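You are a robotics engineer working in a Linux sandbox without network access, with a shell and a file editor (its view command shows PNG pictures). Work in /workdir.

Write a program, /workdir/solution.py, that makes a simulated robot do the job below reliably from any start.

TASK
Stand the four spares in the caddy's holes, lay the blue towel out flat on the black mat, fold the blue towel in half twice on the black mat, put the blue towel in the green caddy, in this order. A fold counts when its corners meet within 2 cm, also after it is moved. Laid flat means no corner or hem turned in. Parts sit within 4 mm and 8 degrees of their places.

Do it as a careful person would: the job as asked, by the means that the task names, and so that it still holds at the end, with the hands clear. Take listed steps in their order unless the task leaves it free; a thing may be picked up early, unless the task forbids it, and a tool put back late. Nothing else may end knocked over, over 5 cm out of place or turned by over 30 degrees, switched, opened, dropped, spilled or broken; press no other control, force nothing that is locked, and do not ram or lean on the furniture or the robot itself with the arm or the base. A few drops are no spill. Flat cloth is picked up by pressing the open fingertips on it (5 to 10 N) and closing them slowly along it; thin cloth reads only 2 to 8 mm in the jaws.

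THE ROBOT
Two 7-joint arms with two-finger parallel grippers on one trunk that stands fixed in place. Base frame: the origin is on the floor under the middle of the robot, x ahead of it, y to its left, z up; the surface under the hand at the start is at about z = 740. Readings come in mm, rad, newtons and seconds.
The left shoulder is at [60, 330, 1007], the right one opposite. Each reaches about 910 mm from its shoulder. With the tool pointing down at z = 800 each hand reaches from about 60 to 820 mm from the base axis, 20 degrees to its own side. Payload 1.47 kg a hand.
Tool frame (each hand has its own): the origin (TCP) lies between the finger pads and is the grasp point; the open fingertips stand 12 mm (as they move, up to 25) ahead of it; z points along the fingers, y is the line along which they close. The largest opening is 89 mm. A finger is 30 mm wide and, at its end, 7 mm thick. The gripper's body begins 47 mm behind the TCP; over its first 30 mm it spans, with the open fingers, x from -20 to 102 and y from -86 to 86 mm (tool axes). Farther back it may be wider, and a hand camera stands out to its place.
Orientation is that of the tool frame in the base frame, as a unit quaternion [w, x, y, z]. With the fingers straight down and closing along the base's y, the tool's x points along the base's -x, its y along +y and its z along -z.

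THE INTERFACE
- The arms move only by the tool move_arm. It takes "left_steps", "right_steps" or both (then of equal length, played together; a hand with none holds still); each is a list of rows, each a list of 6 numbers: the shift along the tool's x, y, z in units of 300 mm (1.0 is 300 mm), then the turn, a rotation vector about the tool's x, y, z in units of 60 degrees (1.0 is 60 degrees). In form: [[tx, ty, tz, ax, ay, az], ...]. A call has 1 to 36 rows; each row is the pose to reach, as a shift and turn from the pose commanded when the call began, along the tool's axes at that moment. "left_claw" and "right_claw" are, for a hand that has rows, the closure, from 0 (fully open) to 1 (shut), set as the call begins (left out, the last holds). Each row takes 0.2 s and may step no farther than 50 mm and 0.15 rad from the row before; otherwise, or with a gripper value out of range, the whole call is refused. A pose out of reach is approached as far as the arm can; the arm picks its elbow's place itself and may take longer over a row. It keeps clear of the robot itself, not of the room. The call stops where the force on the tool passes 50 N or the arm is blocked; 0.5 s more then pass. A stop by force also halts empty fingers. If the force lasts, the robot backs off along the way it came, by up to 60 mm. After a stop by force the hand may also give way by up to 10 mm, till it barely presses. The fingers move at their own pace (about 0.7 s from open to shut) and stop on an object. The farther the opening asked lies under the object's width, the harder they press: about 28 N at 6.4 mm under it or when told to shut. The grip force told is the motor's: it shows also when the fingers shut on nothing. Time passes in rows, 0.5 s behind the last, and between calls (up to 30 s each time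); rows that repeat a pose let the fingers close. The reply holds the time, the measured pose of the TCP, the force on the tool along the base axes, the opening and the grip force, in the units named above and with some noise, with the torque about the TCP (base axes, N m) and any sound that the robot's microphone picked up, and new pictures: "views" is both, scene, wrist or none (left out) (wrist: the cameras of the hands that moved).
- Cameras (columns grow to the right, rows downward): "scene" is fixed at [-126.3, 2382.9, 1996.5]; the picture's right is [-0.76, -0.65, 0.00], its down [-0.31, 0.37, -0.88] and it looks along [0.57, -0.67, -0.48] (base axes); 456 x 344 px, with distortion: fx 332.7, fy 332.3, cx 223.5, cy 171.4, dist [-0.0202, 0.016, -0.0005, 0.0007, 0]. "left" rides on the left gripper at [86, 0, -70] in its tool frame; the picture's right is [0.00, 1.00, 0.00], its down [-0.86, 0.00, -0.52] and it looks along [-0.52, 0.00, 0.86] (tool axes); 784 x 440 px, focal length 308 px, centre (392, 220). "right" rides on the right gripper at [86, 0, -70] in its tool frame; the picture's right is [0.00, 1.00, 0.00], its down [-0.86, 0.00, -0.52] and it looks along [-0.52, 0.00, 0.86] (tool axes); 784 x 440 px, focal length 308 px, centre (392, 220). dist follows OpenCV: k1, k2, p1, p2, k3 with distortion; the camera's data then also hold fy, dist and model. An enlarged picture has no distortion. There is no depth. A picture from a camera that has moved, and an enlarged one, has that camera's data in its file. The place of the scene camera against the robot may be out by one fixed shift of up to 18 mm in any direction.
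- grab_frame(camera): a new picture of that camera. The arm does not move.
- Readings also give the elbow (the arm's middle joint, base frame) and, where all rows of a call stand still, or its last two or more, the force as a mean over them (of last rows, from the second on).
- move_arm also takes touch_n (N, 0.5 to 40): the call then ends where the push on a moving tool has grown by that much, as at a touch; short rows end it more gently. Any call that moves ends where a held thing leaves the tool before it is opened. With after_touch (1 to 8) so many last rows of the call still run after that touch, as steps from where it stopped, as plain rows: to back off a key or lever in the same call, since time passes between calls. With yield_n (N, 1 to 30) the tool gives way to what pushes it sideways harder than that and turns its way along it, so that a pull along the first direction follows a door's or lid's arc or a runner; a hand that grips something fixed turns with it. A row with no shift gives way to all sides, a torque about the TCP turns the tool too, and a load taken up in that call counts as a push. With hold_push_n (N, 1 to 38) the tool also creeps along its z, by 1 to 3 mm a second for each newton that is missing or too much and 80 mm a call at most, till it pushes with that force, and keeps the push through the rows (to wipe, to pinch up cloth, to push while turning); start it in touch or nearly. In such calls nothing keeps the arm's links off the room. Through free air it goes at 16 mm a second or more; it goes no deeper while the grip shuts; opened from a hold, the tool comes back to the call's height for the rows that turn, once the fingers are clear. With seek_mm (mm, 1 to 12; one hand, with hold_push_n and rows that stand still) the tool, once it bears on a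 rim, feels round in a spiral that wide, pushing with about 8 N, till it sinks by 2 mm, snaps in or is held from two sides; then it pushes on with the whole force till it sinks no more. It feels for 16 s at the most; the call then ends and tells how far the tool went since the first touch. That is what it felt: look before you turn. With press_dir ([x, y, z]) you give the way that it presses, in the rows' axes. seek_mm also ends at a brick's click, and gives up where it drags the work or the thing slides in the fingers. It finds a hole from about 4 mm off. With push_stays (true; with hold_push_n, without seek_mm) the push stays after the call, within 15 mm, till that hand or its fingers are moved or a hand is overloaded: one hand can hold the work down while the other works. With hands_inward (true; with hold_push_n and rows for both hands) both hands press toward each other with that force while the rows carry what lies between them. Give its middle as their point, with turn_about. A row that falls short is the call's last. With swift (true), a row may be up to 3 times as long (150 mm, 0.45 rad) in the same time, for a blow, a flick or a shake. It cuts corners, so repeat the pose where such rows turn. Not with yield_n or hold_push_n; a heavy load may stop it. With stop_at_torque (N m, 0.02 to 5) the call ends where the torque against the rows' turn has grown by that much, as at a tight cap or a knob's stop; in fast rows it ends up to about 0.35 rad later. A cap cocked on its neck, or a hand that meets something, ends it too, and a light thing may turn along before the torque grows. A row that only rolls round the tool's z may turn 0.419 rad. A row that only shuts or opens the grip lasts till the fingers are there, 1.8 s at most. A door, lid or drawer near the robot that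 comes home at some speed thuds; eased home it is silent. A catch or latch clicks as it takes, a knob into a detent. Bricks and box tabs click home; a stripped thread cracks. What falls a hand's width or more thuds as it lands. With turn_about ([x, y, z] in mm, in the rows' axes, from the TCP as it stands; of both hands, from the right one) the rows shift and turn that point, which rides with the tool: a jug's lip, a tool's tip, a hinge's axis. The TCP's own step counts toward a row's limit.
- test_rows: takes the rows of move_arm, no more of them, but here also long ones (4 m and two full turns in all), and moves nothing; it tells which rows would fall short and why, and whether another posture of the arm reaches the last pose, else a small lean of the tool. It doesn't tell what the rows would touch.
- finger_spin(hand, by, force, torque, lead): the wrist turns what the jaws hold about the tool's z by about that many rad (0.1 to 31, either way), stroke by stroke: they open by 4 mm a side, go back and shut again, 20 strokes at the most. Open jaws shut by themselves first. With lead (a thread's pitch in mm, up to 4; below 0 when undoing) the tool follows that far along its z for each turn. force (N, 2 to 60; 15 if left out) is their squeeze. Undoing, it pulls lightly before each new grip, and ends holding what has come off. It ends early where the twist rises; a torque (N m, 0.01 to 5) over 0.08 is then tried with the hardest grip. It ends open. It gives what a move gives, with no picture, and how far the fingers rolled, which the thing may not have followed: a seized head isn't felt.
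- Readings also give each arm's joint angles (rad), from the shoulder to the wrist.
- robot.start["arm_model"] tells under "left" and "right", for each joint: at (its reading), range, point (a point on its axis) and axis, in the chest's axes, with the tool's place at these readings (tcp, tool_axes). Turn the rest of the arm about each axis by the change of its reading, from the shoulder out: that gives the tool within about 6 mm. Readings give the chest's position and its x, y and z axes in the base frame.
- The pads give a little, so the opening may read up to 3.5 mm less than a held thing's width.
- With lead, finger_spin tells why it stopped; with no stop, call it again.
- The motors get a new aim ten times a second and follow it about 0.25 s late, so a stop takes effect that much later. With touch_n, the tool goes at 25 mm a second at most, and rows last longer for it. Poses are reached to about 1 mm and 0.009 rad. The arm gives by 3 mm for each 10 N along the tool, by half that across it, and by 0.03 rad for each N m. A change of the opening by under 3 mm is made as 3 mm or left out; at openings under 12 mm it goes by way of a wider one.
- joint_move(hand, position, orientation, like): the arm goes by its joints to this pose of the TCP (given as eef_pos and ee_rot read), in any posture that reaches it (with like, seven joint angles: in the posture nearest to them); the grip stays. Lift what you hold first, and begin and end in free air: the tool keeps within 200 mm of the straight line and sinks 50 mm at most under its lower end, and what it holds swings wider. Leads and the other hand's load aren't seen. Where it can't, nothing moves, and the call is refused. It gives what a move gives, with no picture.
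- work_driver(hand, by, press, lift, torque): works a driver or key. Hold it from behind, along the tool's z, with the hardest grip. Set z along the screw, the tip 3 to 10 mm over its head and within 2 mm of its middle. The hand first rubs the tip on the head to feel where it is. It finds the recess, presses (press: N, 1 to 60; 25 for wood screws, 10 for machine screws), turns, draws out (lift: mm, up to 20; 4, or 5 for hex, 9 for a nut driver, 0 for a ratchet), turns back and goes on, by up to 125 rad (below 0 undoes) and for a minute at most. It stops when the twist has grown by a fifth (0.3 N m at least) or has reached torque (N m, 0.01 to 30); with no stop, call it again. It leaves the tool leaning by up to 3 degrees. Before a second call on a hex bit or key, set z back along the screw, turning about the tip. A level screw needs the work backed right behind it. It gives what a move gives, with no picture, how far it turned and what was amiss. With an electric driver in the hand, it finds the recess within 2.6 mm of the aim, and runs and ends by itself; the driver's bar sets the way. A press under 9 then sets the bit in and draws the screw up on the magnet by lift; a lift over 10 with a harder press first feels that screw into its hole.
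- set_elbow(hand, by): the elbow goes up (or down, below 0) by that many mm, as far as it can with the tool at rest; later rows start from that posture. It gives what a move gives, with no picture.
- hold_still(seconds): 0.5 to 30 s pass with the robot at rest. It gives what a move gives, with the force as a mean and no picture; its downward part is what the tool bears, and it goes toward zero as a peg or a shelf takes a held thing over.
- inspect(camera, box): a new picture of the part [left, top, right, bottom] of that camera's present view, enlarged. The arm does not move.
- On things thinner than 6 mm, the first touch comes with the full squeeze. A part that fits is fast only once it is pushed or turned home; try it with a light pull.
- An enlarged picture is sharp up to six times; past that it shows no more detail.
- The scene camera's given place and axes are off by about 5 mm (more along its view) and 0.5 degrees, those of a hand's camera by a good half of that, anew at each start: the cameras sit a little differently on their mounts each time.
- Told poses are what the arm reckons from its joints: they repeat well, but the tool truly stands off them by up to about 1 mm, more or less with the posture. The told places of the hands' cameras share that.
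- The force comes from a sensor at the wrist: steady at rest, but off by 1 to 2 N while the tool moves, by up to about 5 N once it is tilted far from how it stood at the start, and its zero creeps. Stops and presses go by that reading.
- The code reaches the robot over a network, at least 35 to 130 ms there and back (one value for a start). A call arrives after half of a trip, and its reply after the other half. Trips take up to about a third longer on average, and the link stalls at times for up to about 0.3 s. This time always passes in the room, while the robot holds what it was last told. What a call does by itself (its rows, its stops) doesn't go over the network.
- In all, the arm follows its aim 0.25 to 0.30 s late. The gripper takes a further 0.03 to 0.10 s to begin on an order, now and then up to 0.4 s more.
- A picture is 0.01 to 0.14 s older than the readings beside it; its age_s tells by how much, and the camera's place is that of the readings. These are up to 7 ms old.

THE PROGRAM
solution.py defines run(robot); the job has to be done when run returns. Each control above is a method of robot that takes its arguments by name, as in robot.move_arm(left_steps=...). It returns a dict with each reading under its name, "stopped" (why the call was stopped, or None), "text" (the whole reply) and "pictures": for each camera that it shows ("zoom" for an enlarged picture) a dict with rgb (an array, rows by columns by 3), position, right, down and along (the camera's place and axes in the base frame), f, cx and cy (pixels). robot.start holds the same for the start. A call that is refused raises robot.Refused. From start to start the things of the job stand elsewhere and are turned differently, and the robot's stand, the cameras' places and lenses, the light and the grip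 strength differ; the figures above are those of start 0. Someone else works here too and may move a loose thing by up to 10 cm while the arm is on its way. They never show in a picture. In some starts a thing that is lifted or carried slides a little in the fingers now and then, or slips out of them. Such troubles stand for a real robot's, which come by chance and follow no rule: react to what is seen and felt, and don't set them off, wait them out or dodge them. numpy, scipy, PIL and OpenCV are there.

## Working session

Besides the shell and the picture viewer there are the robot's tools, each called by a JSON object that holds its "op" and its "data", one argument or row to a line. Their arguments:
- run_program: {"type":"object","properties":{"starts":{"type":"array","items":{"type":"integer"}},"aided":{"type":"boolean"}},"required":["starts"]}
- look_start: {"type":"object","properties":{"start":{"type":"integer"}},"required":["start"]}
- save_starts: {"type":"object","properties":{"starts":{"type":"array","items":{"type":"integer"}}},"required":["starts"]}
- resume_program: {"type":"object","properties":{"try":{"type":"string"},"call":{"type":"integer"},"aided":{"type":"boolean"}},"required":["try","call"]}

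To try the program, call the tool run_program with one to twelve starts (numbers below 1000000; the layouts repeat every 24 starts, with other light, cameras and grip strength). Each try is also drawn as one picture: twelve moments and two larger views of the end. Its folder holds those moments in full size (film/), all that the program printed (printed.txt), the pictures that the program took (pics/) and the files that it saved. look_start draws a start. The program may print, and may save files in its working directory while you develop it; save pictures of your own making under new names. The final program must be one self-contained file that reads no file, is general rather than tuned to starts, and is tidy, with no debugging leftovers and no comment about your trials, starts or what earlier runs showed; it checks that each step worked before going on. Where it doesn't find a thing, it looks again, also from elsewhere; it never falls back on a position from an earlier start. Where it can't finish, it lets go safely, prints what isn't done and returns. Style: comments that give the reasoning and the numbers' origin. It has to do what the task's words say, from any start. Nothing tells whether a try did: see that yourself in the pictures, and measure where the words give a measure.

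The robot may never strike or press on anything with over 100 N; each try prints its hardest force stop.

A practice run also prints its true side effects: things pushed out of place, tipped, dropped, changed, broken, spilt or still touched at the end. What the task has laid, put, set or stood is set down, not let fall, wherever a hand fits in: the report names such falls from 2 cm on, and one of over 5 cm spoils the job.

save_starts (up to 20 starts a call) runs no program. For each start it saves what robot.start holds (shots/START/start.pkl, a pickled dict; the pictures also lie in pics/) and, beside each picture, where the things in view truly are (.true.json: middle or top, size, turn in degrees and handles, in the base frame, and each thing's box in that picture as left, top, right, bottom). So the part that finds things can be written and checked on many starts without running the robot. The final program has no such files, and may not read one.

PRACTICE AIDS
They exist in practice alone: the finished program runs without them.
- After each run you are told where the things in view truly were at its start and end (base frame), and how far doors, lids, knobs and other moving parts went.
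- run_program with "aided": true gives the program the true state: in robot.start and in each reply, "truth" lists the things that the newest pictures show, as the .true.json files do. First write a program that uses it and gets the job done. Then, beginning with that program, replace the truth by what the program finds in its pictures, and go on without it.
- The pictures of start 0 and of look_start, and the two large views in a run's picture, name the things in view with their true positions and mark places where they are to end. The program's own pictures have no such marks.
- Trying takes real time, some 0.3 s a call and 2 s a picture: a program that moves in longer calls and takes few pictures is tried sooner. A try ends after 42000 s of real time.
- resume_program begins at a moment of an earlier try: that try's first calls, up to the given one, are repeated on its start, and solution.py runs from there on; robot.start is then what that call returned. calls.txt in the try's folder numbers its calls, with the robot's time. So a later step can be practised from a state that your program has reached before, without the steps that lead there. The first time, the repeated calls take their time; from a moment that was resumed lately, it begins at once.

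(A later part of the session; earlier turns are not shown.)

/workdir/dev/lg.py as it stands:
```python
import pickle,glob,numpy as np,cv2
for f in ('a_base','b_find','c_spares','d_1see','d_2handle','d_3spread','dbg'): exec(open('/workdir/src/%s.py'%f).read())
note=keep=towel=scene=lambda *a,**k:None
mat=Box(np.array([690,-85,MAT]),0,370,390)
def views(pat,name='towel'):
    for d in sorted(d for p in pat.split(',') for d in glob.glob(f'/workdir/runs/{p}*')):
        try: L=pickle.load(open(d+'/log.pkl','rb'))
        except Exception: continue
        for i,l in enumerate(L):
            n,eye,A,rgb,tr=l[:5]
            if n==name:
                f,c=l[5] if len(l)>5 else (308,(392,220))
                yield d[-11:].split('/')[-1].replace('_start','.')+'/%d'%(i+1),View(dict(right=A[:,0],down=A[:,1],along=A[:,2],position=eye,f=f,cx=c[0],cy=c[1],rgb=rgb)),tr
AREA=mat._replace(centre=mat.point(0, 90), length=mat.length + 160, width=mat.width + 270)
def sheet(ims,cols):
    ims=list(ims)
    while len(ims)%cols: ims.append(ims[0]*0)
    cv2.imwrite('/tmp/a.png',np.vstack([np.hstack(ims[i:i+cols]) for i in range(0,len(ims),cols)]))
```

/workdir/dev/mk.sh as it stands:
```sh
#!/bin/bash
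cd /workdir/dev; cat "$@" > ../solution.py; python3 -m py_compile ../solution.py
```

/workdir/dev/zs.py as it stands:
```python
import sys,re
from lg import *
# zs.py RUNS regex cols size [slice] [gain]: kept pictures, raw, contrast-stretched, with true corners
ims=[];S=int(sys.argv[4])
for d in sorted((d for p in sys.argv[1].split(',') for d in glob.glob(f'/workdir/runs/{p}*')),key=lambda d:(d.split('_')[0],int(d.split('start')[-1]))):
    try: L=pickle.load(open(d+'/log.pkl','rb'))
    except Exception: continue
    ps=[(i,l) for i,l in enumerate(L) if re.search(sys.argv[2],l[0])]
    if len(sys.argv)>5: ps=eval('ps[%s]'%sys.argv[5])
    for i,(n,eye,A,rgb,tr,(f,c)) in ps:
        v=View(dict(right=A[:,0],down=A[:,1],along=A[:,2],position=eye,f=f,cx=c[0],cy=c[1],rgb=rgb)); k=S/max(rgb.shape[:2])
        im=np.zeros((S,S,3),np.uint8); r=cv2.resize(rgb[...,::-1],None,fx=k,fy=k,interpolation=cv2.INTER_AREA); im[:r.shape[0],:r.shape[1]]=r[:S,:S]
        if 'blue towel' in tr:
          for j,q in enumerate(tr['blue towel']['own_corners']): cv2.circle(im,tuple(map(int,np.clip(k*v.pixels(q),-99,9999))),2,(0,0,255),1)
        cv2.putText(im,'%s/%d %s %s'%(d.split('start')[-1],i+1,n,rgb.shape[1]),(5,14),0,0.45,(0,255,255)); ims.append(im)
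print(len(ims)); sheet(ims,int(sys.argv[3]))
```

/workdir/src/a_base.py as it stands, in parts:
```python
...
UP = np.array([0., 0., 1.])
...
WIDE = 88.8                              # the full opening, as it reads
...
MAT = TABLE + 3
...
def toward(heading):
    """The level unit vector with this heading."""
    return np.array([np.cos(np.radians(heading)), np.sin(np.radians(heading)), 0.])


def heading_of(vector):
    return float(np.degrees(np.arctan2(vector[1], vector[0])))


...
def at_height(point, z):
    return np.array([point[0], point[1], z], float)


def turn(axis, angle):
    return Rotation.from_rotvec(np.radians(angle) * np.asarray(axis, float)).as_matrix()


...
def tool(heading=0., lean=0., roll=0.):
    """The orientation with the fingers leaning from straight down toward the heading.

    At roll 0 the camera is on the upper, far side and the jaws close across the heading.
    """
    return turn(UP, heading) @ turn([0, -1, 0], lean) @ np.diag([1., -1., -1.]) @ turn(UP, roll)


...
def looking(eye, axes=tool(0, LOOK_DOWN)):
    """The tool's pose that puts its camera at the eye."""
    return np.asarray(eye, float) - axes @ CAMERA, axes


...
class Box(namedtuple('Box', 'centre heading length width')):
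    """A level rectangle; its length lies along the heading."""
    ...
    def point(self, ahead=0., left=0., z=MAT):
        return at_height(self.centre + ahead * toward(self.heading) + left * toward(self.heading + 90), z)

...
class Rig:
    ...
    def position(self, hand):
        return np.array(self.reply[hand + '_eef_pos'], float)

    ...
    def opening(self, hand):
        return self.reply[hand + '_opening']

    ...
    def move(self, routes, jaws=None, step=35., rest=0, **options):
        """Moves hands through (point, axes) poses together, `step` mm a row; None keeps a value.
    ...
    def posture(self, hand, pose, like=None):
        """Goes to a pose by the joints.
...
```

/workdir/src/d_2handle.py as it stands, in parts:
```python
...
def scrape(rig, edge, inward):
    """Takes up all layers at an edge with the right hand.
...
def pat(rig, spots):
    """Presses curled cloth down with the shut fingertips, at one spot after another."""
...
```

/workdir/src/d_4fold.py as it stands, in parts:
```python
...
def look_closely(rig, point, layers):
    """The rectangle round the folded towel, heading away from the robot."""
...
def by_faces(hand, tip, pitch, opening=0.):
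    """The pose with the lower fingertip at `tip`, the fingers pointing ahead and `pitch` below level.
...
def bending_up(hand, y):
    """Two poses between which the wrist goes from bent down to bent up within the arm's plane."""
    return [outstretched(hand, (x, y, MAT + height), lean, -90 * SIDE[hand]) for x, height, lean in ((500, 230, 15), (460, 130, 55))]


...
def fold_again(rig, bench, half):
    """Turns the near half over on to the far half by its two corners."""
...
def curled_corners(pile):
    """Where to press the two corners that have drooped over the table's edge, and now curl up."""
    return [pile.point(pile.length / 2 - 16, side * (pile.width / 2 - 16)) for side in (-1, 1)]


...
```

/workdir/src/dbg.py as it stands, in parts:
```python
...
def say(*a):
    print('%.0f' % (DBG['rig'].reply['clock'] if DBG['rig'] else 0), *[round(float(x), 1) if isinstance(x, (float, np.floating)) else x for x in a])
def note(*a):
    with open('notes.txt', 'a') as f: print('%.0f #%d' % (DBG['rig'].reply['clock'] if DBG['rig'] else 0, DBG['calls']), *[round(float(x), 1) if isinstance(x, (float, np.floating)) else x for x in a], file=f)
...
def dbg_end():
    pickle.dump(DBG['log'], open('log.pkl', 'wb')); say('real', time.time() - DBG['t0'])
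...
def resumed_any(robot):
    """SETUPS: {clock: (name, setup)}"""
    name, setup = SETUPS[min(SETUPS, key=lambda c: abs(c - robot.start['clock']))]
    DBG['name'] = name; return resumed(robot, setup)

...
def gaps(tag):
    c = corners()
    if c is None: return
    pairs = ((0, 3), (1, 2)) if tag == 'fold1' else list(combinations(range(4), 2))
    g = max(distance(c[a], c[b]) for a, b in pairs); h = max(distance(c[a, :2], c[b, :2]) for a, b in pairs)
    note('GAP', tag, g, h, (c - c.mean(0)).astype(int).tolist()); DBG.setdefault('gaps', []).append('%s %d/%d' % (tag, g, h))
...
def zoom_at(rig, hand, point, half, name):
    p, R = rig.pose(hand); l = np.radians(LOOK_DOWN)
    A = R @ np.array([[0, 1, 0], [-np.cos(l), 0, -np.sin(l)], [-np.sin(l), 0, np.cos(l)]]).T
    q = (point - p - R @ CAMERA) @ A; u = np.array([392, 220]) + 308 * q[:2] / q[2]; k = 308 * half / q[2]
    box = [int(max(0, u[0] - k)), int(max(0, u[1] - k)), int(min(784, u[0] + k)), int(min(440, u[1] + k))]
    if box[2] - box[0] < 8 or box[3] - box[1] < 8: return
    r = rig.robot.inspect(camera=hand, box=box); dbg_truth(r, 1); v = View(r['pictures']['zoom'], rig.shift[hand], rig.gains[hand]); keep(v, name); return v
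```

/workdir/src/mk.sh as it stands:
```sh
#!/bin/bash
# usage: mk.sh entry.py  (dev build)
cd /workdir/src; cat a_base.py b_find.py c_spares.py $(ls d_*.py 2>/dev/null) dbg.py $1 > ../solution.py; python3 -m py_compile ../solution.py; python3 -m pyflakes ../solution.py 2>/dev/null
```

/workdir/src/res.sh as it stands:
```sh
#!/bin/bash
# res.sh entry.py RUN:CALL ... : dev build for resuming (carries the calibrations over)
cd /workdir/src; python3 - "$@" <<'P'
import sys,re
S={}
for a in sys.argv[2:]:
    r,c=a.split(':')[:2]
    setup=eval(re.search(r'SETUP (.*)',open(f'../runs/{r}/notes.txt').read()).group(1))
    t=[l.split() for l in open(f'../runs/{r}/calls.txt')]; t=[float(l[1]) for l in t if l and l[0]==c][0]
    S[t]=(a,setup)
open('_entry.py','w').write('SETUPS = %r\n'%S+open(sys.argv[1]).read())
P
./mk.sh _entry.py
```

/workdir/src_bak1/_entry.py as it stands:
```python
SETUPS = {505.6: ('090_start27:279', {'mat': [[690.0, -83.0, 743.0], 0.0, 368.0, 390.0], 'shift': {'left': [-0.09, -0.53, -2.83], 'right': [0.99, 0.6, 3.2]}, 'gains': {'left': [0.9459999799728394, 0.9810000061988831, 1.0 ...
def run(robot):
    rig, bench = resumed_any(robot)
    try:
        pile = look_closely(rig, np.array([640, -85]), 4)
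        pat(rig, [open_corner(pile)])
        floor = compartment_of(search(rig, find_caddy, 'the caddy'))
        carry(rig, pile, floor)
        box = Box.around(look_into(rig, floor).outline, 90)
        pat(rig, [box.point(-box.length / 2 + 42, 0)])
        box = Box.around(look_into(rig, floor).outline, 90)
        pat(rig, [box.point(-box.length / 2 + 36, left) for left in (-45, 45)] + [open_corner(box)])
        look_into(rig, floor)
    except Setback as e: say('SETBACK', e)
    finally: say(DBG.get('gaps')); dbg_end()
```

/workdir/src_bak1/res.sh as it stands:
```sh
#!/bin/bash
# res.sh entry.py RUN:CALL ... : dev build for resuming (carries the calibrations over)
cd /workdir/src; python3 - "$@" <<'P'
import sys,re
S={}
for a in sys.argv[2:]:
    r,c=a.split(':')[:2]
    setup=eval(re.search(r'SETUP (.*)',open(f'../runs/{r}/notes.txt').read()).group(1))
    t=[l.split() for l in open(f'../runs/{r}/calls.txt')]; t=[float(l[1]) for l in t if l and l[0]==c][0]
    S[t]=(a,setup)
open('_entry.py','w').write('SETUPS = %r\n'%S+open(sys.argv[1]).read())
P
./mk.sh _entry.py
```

View /tmp/a.png

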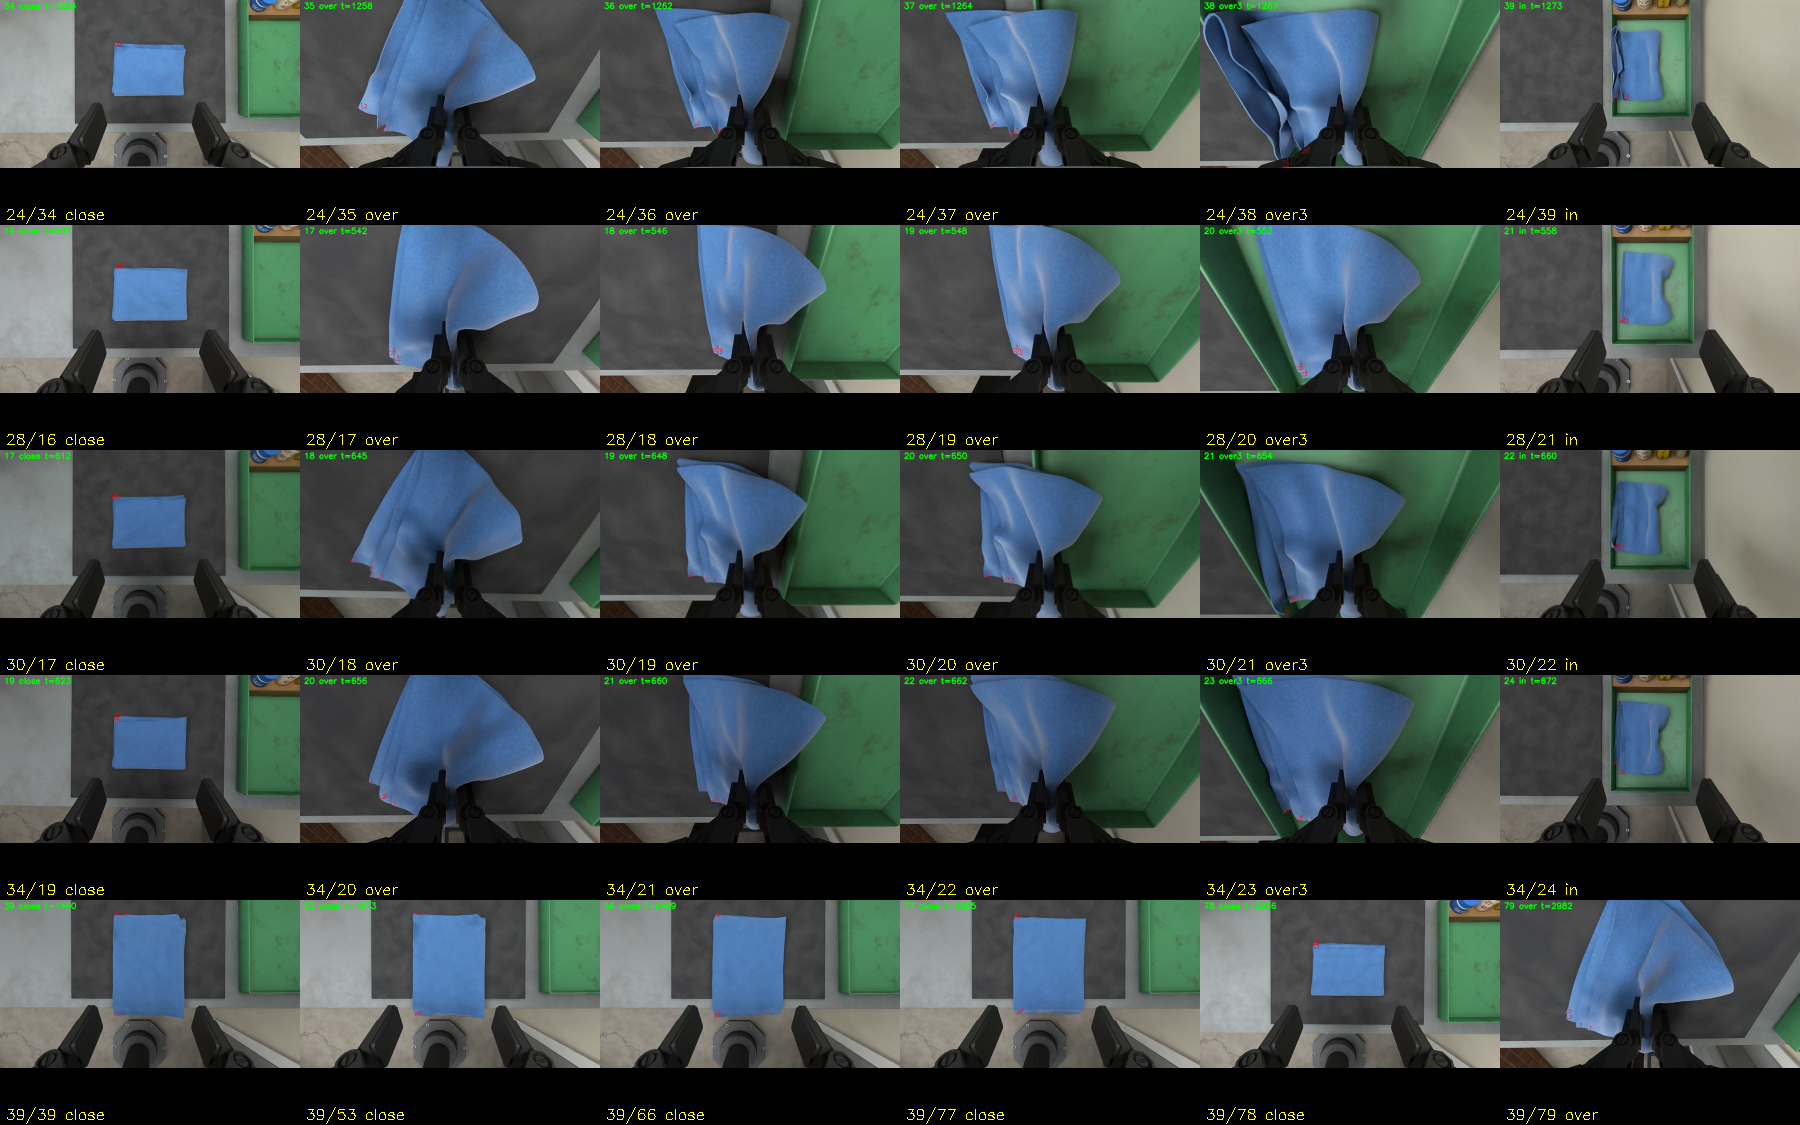

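```bash
cd /workdir; head -3 runs/094_start39/calls.txt | cut -c1-200; tail -22 runs/094_start39/calls.txt | cut -c1-100; grep -h "level" runs/090_start2[48]/notes.txt | grep -E "level (68|58|48|38|28|18) "; grep -h "level" runs/090_start3[05]/notes.txt | grep -E "level (68|58|48|38|28|18) "; grep -l "o38\|o28" runs/*/notes.txt
```

```text
1 4.3 s joint_move
2 8.7 s joint_move
3 8.8 s grab_frame
286 504.9 s joint_move
287 506.5 s joint_move
288 508.0 s move_arm
289 508.1 s grab_frame
290 510.2 s move_arm
291 510.3 s inspect
292 512.8 s move_arm
293 512.9 s inspect
294 514.6 s move_arm
295 516.5 s move_arm
296 517.5 s move_arm
297 519.0 s move_arm
298 520.4 s move_arm
299 522.6 s move_arm
300 524.8 s move_arm
301 525.8 s move_arm
302 527.2 s move_arm
303 528.5 s move_arm
304 529.3 s joint_move
305 530.9 s joint_move
306 532.3 s move_arm
307 532.3 s grab_frame
1235 #647 level 68 r-0.9 r-0.8 r0.2 -2.2 [599.1 -81.  763.5]
1239 #651 level 58 r0.9 r-1.0 r-0.2 -2.7 [604.6 -80.8 765.7]
1241 #653 level 48 r0.5 -2.8 [609.8 -80.7 767.5]
1245 #656 level 38 r0.9 r-0.5 -4.4 [613.4 -80.9 768.7]
1247 #658 level 28 r0.6 -4.4 [619.  -80.6 769.4]
1249 #660 level 18 r-0.8 -4.5 [623.4 -80.9 770.3]
517 #282 level 68 r-0.9 r-0.5 -3.0 [599.8 -81.7 764.2]
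519 #284 level 58 r-0.3 -3.1 [604.3 -80.1 766.6]
521 #286 level 48 r0.2 -3.5 [609.7 -79.7 768.1]
525 #289 level 38 r1.1 r-0.6 -5.0 [615.5 -79.7 769.7]
532 #291 level 28 r-0.4 -5.3 [620.7 -80.  770. ]
534 #293 level 18 r0.9 -5.3 [625.3 -79.9 770.7]
624 #340 level 68 r-0.7 r-0.7 r0.6 r-0.2 -2.6 [603.8 -87.6 763.6]
626 #342 level 58 r-0.0 -2.8 [608.9 -86.8 765.7]
628 #344 level 48 r0.1 -3.1 [614.5 -86.4 767.5]
633 #348 level 38 r1.1 r-0.7 r0.3 -4.0 [619.6 -86.3 768.6]
635 #350 level 28 r0.6 -4.2 [623.9 -86.3 769.3]
637 #352 level 18 r0.6 -4.2 [629.1 -86.4 770. ]
647 #351 level 68 r-1.0 r-0.5 -2.8 [605.9 -85.8 763.9]
649 #353 level 58 r-0.4 -3.0 [611.4 -85.1 765.9]
654 #357 level 48 r0.8 r-0.9 r-0.5 -3.9 [616.3 -85.1 768. ]
656 #359 level 38 r0.1 -4.2 [621.8 -85.1 768.8]
658 #361 level 28 r1.0 -4.2 [627.1 -85.2 769.5]
660 #363 level 18 r1.2 -4.3 [632.6 -85.5 771. ]
runs/064_start18/notes.txt
runs/068_start18/notes.txt
```

```bash
cd /workdir/dev; grep -hE "pinch \[|GAP" ../runs/06[4-9]_start18/notes.txt ../runs/07[0-9]*/notes.txt | cut -c1-50 | head -40;  python3 tc.py 064_start18,068_start18 '^(o[0-9]|held|side|open|up)' 5 360
```

```text
319 #10 pinch [2.4, 2.4]
335 #20 GAP fold1 13.2 [[0, 177, 5], [-6, 178, 2],
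370 #46 pinch [4.0]
388 #59 GAP fold2 71.9 [[-24, 4, -3], [-27, -30, 8
320 #10 pinch [2.4, 2.4]
338 #20 GAP fold1 7.9 [[-62, 165, -14], [-59, 167,
320 #10 pinch [2.4, 2.4]
338 #20 GAP fold1 8.8 [[-62, 164, -15], [-59, 166,
376 #48 GAP fold2 29.6 [[-2, -10, 1], [-8, -12, 1]
319 #9 pinch [2.9, 2.9]
336 #19 GAP fold1 8.3 [[-59, 166, -16], [-57, 165,
370 #36 GAP fold2 18.1 [[6, 0, 8], [-3, -4, 3], [-
394 #57 pinch [7.2]
412 #68 GAP in 17.1 [[4, 1, 6], [0, -3, 5], [-5, -
318 #9 pinch [2.9, 2.9]
337 #20 GAP fold1 8.1 1.0 [[-59, 166, -16], [-58, 
369 #34 GAP fold2 13.6 8.1 [[1, -4, 5], [-2, -3, 3
393 #54 pinch [7.7]
411 #62 GAP in 14.4 8.0 [[0, -3, 6], [0, -1, 4], [
413 #65 GAP in 14.4 8.0 [[0, -3, 6], [0, -1, 4], [
427 #70 pinch [1.9]
464 #88 pinch [8.3, 3.5]
504 #109 pinch [2.4, 5.1]
550 #131 pinch [2.9, 2.9]
597 #151 pinch [2.9, 2.4]
640 #171 pinch [2.9, 3.2]
683 #192 pinch [2.9, 2.9]
741 #220 pinch [2.4, 2.4]
761 #231 GAP fold1 14.3 7.8 [[54, -168, 10], [60, 
794 #245 GAP fold2 22.0 6.4 [[-2, -2, -12], [1, 2,
827 #266 pinch [6.1]
844 #274 GAP in 23.9 14.4 [[1, -7, -11], [0, -1, 4
318 #9 pinch [2.9, 2.9]
340 #20 GAP fold1 9.3 2.2 [[-59, 166, -16], [-57, 
371 #34 GAP fold2 19.6 19.6 [[-2, -1, 4], [-2, -2,
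143 #97 pinch [3.6]
180 #115 pinch [2.3, 2.0]
229 #136 pinch [2.3, 4.0]
274 #155 pinch [2.3, 2.3]
331 #183 pinch [2.9, 2.9]
10
```

View /tmp/a.png

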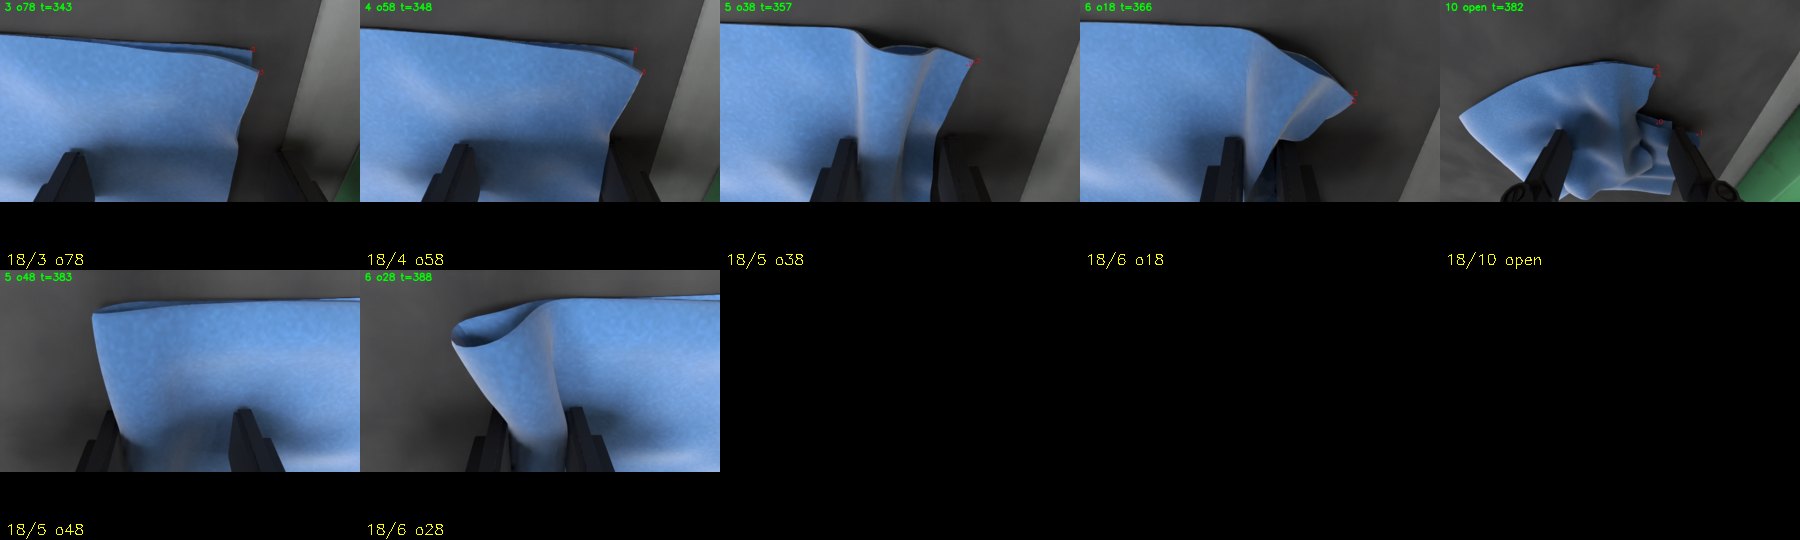

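```bash
cd /workdir/src; cat > x2.py <<'E'
def observe(rig, point, name, half=45):
    zoom_at(rig, 'left', point, half, name); gaps(name); note(name, rig.opening('right'), rig.reply['right_ft_force'], rig.stopped)

def observer(rig, point):
    R = tool(-90, 52, 90); R = turn(UP, -90 - heading_of(R @ [-.52, 0, .86])) @ R
    p, _ = looking(at_height(point, MAT + 125) + [0, 230, 0], R); note('obs', p)
    rig.posture('left', (p + [0, 0, 100], tool(-70, 10, 90)))
    rig.move({'left': (p, R)}, WIDE, rest=1)

def run(robot):
    rig, bench = resumed_any(robot)
    try:
        half = look_closely(rig, np.array([580., -75]), 2)
        pile = fold_again(rig, bench, half)
        pat(rig, curled_corners(pile))
        pile = look_closely(rig, pile.centre, 4); note('PILE')
        E = pile.point(-pile.length / 2 + 1.5)
        observer(rig, E); observe(rig, E, 'side')
        P = 42
        def at(ahead, up, opening): return by_faces('right', E + [ahead, 0, up], P, opening)
        rig.posture('right', bending_up('right', E[1])[0])
        rig.move({'right': bending_up('right', E[1]) + [at(-25, 60, 80), at(-25, 25, 80)]}, 80, rest=2); observe(rig, E, 'near')
        rig.move({'right': at(-25, 0, 80)}, step=3, touch_n=2); observe(rig, E, 'touch')
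        h = rig.position('right')[2] - at(0, 0, 80)[0][2]; note('h', h)
        zoom_at(rig, 'right', E, 45, 'own')
        rig.move({'right': at(12, h + 0.7, 80)}, step=5, rest=1); observe(rig, E, 'pushed')
        rig.move({'right': at(16, h + 20, 80)}, step=5, rest=1); observe(rig, E, 'lifted')
        rig.move({'right': at(36, h + 2, 80)}, step=5, rest=1); observe(rig, E, 'slid')
        rig.move({'right': at(38, h + 20, 40)}, 40, rest=2)
        rig.move({'right': at(40, h + 35, 0)}, 0, rest=2); observe(rig, E, 'shut')
    except Setback as e: say('SETBACK', e)
    finally: say(DBG.get('gaps')); dbg_end()
E
./res.sh x2.py 094_start39:307
```

```text
(no output)
```

{"op": "resume_program", "data": {
  "try": "094_start39",
  "call": 307,
  "aided": true
}}

```text
start 39: the program ran to its end; ended at 608 s after 47 calls; force stops 0; side effects: shop towel is still touched; picture: runs/096_start39/film.png
truly, at the start (base frame, mm): grease pot middle [712.0, -32.0, 770.0], turned -89.0 degrees; oil phial middle [611.0, -135.0, 785.0], turned -79.0 degrees; plug carton middle [726.0, -142.0, 780.0], turned -99.0 degrees; tube spanner middle [703.0, -223.0, 778.0], turned -125.0 degrees; blue towel middle [727.0, 218.0, 759.0], its own corners [[699.0, 221.0, 741.0], [672.0, 152.0, 765.0], [665.0, 182.0, 772.0], [830.0, 277.0, 741.0]], 23% lying open; black mat top [690.0, -85.0, 743.0], turned -90.0 degrees; green caddy top [648.0, -405.0, 744.0], turned -90.0 degrees
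truly, at the end (base frame, mm): grease pot middle [791.0, -341.0, 771.0], turned -103.0 degrees; oil phial middle [792.0, -390.0, 786.0], turned -90.0 degrees; plug carton middle [792.0, -432.0, 781.0], turned -89.0 degrees; tube spanner middle [793.0, -473.0, 779.0], turned -151.0 degrees; blue towel middle [647.0, -71.0, 752.0], its own corners [[713.0, 10.0, 746.0], [690.0, 17.0, 745.0], [694.0, 13.0, 744.0], [703.0, 12.0, 749.0]], 23% lying open; black mat top [690.0, -85.0, 743.0], turned -90.0 degrees; green caddy top [645.0, -406.0, 744.0], turned -89.0 degrees; green caddy middle [672.0, -405.0, 757.0], turned -89.0 degrees
608 ['fold1 6/6', 'fold2 23/23', 'patted 23/23', 'patted 23/23', 'fold2 23/23', 'side 23/23', 'near 23/23', 'touch 23/23', 'pushed 23/23', 'lifted 23/23', 'slid 23/23', 'shut 24/24']
608 real 293.9
```

```bash
cd /workdir; cut -c1-170 runs/096*/notes.txt | grep -v TOWEL
```

```text
532 #0 SETUP {'mat': [[691.0, -86.0, 743.0], 0.0, 370.0, 388.0], 'shift': {'left': [0.51, 0.05, -1.11], 'right': [2.85, 0.63, 0.2]}, 'gains': {'left': [0.9380000233650208
534 #2 POSTURE right [502.3 -75.  938.7] [0.58, -0.06, 0.0, 2.36, -0.67, 0.47, 1.12] [0.44, -0.06, 0.14, 2.36, -0.66, 0.47, 1.11] [87.9, -308.9, 1303.0]
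535 #4 box Box(centre=array([583.4, -76.1, 743. ]), heading=1.2893457412719727, length=245.7445526123047, width=179.9453125) 91.7
535 #4 GAP fold1 6.7 6.7 [[-117, -5, -19], [111, 6, 20], [117, 3, 20], [-111, -4, -21]]
549 #9 scooped 8 None
553 #12 held [2.8, 2.8] ([(array([445.3,   1.1, 755.3]), [0.9, 0.9, 0.1, 2.4, 0.6, -1.3, 1.8]), (array([ 443.7, -154.9,  754.2]), [0.7, 0.9, -0.0, 2.7, 0.4, -1.5, 1.9])],
568 #19 box Box(centre=array([644.2, -74.3, 743. ]), heading=1.3884496688842773, length=134.7554168701172, width=184.99566650390625) 93.8
568 #19 GAP fold2 23.7 23.4 [[12, -3, 1], [-9, 4, -2], [-3, 0, -3], [0, -1, 5]]
574 #22 GAP patted 23.7 23.4 [[12, -3, 1], [-9, 4, -2], [-3, 0, -3], [0, -1, 5]]
580 #25 GAP patted 23.1 23.1 [[11, -2, 0], [-10, 4, -1], [-3, 0, -2], [1, -1, 3]]
584 #29 box Box(centre=array([643.2, -74.2, 743. ]), heading=1.7111631631851196, length=133.78021240234375, width=185.04344177246094) 94.3
584 #29 GAP fold2 23.1 23.1 [[11, -2, 0], [-10, 4, -1], [-3, 0, -2], [1, -1, 3]]
584 #29 PILE
584 #29 obs [612.5  57.7 824.9]
591 #32 GAP side 23.1 23.1 [[11, -2, 0], [-10, 4, -1], [-3, 0, -2], [1, -1, 3]]
591 #32 side 88.8 [0.1, 0.0, -0.1] None
596 #35 GAP near 23.1 23.1 [[11, -2, 0], [-10, 4, -1], [-3, 0, -2], [1, -1, 3]]
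596 #35 near 80.0 [0.1, -0.1, 0.1] None
599 #37 GAP touch 23.1 23.1 [[11, -2, 0], [-10, 4, -1], [-3, 0, -2], [1, -1, 3]]
599 #37 touch 80.0 [-0.2, 0.1, 0.6] stopped in row 8 (right hand): the force on the tool changed by as much as was asked; the commanded pose now lies on the row's line, a
599 #37 h 7.4
601 #40 GAP pushed 23.1 23.1 [[11, -2, 0], [-10, 4, -1], [-3, 0, -2], [1, -1, 3]]
601 #40 pushed 80.0 [-0.3, 0.0, 0.0] None
603 #42 GAP lifted 23.1 23.1 [[11, -2, 0], [-10, 4, -1], [-3, 0, -2], [1, -1, 3]]
603 #42 lifted 80.0 [-0.1, -0.3, -0.2] None
605 #44 GAP slid 23.1 23.1 [[12, -3, 0], [-9, 4, -1], [-6, 0, -2], [2, -1, 3]]
605 #44 slid 80.0 [-1.6, 0.3, 2.2] None
608 #47 GAP shut 24.1 24.0 [[13, -3, 0], [-10, 4, -1], [-6, 0, -2], [3, -1, 3]]
608 #47 shut 0.8 [0.1, 0.1, -0.2] None
```

```bash
cd /workdir/dev; sed -i 's/im=np.zeros((S,S,3),np.uint8)/im=np.zeros((S*9\/\/16,S,3),np.uint8)/; s/im\[:r.shape\[0\],:r.shape\[1\]\]=r\[:S,:S\]/im[:r.shape[0],:r.shape[1]]=r[:len(im),:S]/' zs.py; python3 zs.py 096 '.' 4 420
```

```text
11
```

View /tmp/a.png

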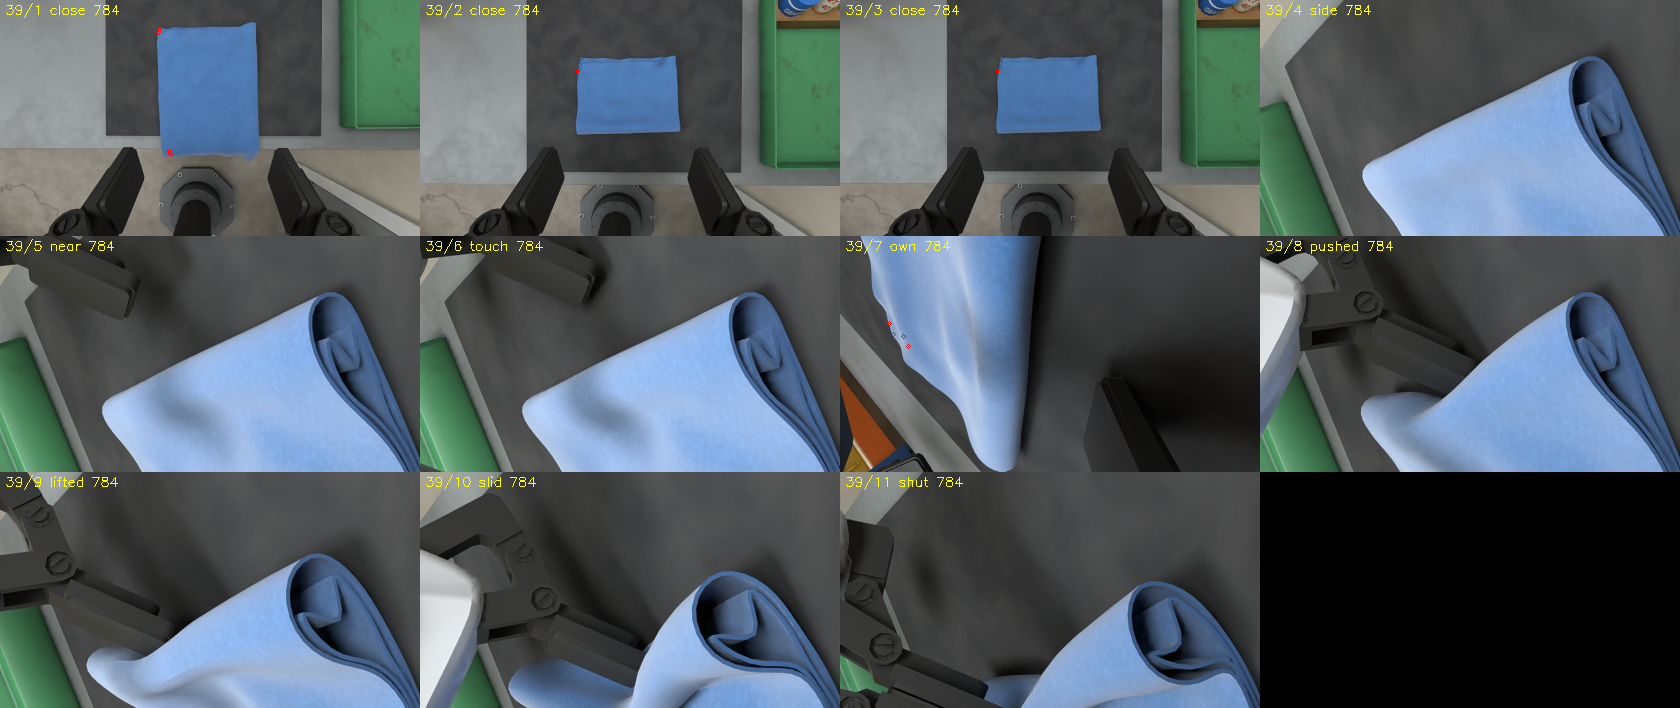

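```bash
cd /workdir; grep -h "level" runs/0[5-9]*/notes.txt | awk '{print $4}' | sort -n | uniq -c | tr '\n' ' '; cd src; cat > x3.py <<'E'
def observe(rig, point, name, half=55):
    zoom_at(rig, 'left', point, half, name); gaps(name); note(name, rig.opening('right'), rig.reply['right_ft_force'], rig.stopped)

def observer(rig, point):
    R = tool(-90, 60, 0)
    p, _ = looking(at_height(point, MAT + 165) + [0, 330, 0], R); note('obs', p)
    rig.posture('left', (p + [0, 0, 100], tool(-70, 10, 0)))
    rig.move({'left': (p, R)}, WIDE, rest=1)

def run(robot):
    global SCRAPE, zoom
    rig, bench = resumed_any(robot)
    try:
        pile = Box(np.array([643.2, -74.2, 743. ]), 1.7, 133.8, 185.)
        E = pile.point(-pile.length / 2)
        observer(rig, E)
        zoom = lambda rig, hand, name: observe(rig, E + [25, 40, 10], name)
        SCRAPE = 38; DBG['watch'] = (38, 28, 18)
        scrape(rig, E, toward(pile.heading)); zoom(rig, 0, 'held')
        rig.move({'right': (rig.position('right') + [-60, 0, 0], None)}, step=10); observe(rig, E + [0, 40, 10], 'drawn', 70)
        rig.move({'right': (rig.position('right') + [-10, 0, 30], None)}, step=10); observe(rig, E + [0, 40, 10], 'up', 70)
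        rig.move({'right': (rig.position('right') + [-10, 0, -30], None)}, step=10); observe(rig, E + [0, 40, 10], 'down', 70)
    except Setback as e: say('SETBACK', e)
    finally: say(DBG.get('gaps')); dbg_end()
E
./res.sh x3.py 096_start39:336
```

```text
      4 l-0.0       3 l-0.1       2 l-0.2       4 l-0.3       2 l-0.5       2 l-0.6       5 l-0.7       2 l-0.8       2 l-0.9       1 l-1.0       2 l-1.1       1 l-1.2       1 l-1.3       1 l-1.6       1 l-2.8       2 l0.1       4 l0.2       4 l0.3       2 l0.4       7 l0.5       6 l0.6       4 l0.7       2 l0.8       1 l0.9       4 l1.0       3 l1.1       4 l1.2       1 l1.3       1 l1.4       2 l1.6       1 l1.7       1 r0.2      46 18      46 28      46 38     937 42       1 44      46 48      46 58       1 64      46 68       1 78       1 80       1 86 
```

{"op": "resume_program", "data": {
  "try": "096_start39",
  "call": 336,
  "aided": true
}}

```text
start 39: the program ran to its end; ended at 610 s after 23 calls; force stops 0; side effects: shop towel is still touched; picture: runs/097_start39/film.png
truly, at the start (base frame, mm): grease pot middle [712.0, -32.0, 770.0], turned -89.0 degrees; oil phial middle [611.0, -135.0, 785.0], turned -79.0 degrees; plug carton middle [726.0, -142.0, 780.0], turned -99.0 degrees; tube spanner middle [703.0, -223.0, 778.0], turned -125.0 degrees; blue towel middle [727.0, 218.0, 759.0], its own corners [[699.0, 221.0, 741.0], [672.0, 152.0, 765.0], [665.0, 182.0, 772.0], [830.0, 277.0, 741.0]], 23% lying open; black mat top [690.0, -85.0, 743.0], turned -90.0 degrees; green caddy top [648.0, -405.0, 744.0], turned -90.0 degrees
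truly, at the end (base frame, mm): grease pot middle [791.0, -341.0, 771.0], turned -103.0 degrees; oil phial middle [792.0, -390.0, 786.0], turned -90.0 degrees; plug carton middle [792.0, -432.0, 781.0], turned -89.0 degrees; tube spanner middle [793.0, -473.0, 779.0], turned -151.0 degrees; blue towel middle [565.0, -74.0, 753.0], its own corners [[638.0, -2.0, 747.0], [614.0, 8.0, 746.0], [625.0, 8.0, 746.0], [626.0, -1.0, 751.0]], 22% lying open; black mat top [690.0, -85.0, 743.0], turned -90.0 degrees; green caddy top [645.0, -406.0, 744.0], turned -89.0 degrees; green caddy middle [672.0, -405.0, 757.0], turned -89.0 degrees
610 ['o38 24/24', 'o28 24/24', 'o18 24/24', 'held 24/24', 'drawn 24/24', 'up 25/25', 'down 26/26']
610 real 244.3
```

```bash
cd /workdir; cut -c1-130 runs/097*/notes.txt | grep -E "GAP|level|pinch "; cd dev;  python3 zs.py 097 '.' 4 420
```

```text
595 #6 level 38 r0.4 -4.2 [587.3 -74.7 769.5]
595 #7 GAP o38 24.1 24.0 [[12, -2, 0], [-10, 4, -1], [-3, 0, -2], [1, -1, 3]]
598 #9 level 28 r0.6 -4.3 [593.2 -74.6 770.2]
598 #10 GAP o28 24.1 24.0 [[12, -3, 0], [-10, 4, -1], [-3, 0, -2], [1, -1, 3]]
600 #12 level 18 r0.1 -4.2 [596.8 -74.5 770.9]
600 #13 GAP o18 24.1 24.0 [[12, -3, 0], [-10, 4, -1], [-3, 0, -2], [1, -1, 3]]
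605 #16 pinch [4.0]
605 #17 GAP held 24.4 24.4 [[13, -3, 0], [-10, 4, -2], [-5, 2, -2], [2, -3, 4]]
607 #19 GAP drawn 24.7 24.7 [[12, -5, 0], [-11, 4, -1], [-1, 5, -1], [0, -4, 3]]
608 #21 GAP up 25.1 25.1 [[11, -5, 0], [-11, 4, -1], [-1, 4, -1], [0, -4, 2]]
610 #23 GAP down 26.0 26.0 [[12, -5, 0], [-11, 4, -1], [0, 4, -1], [0, -4, 3]]
7
```

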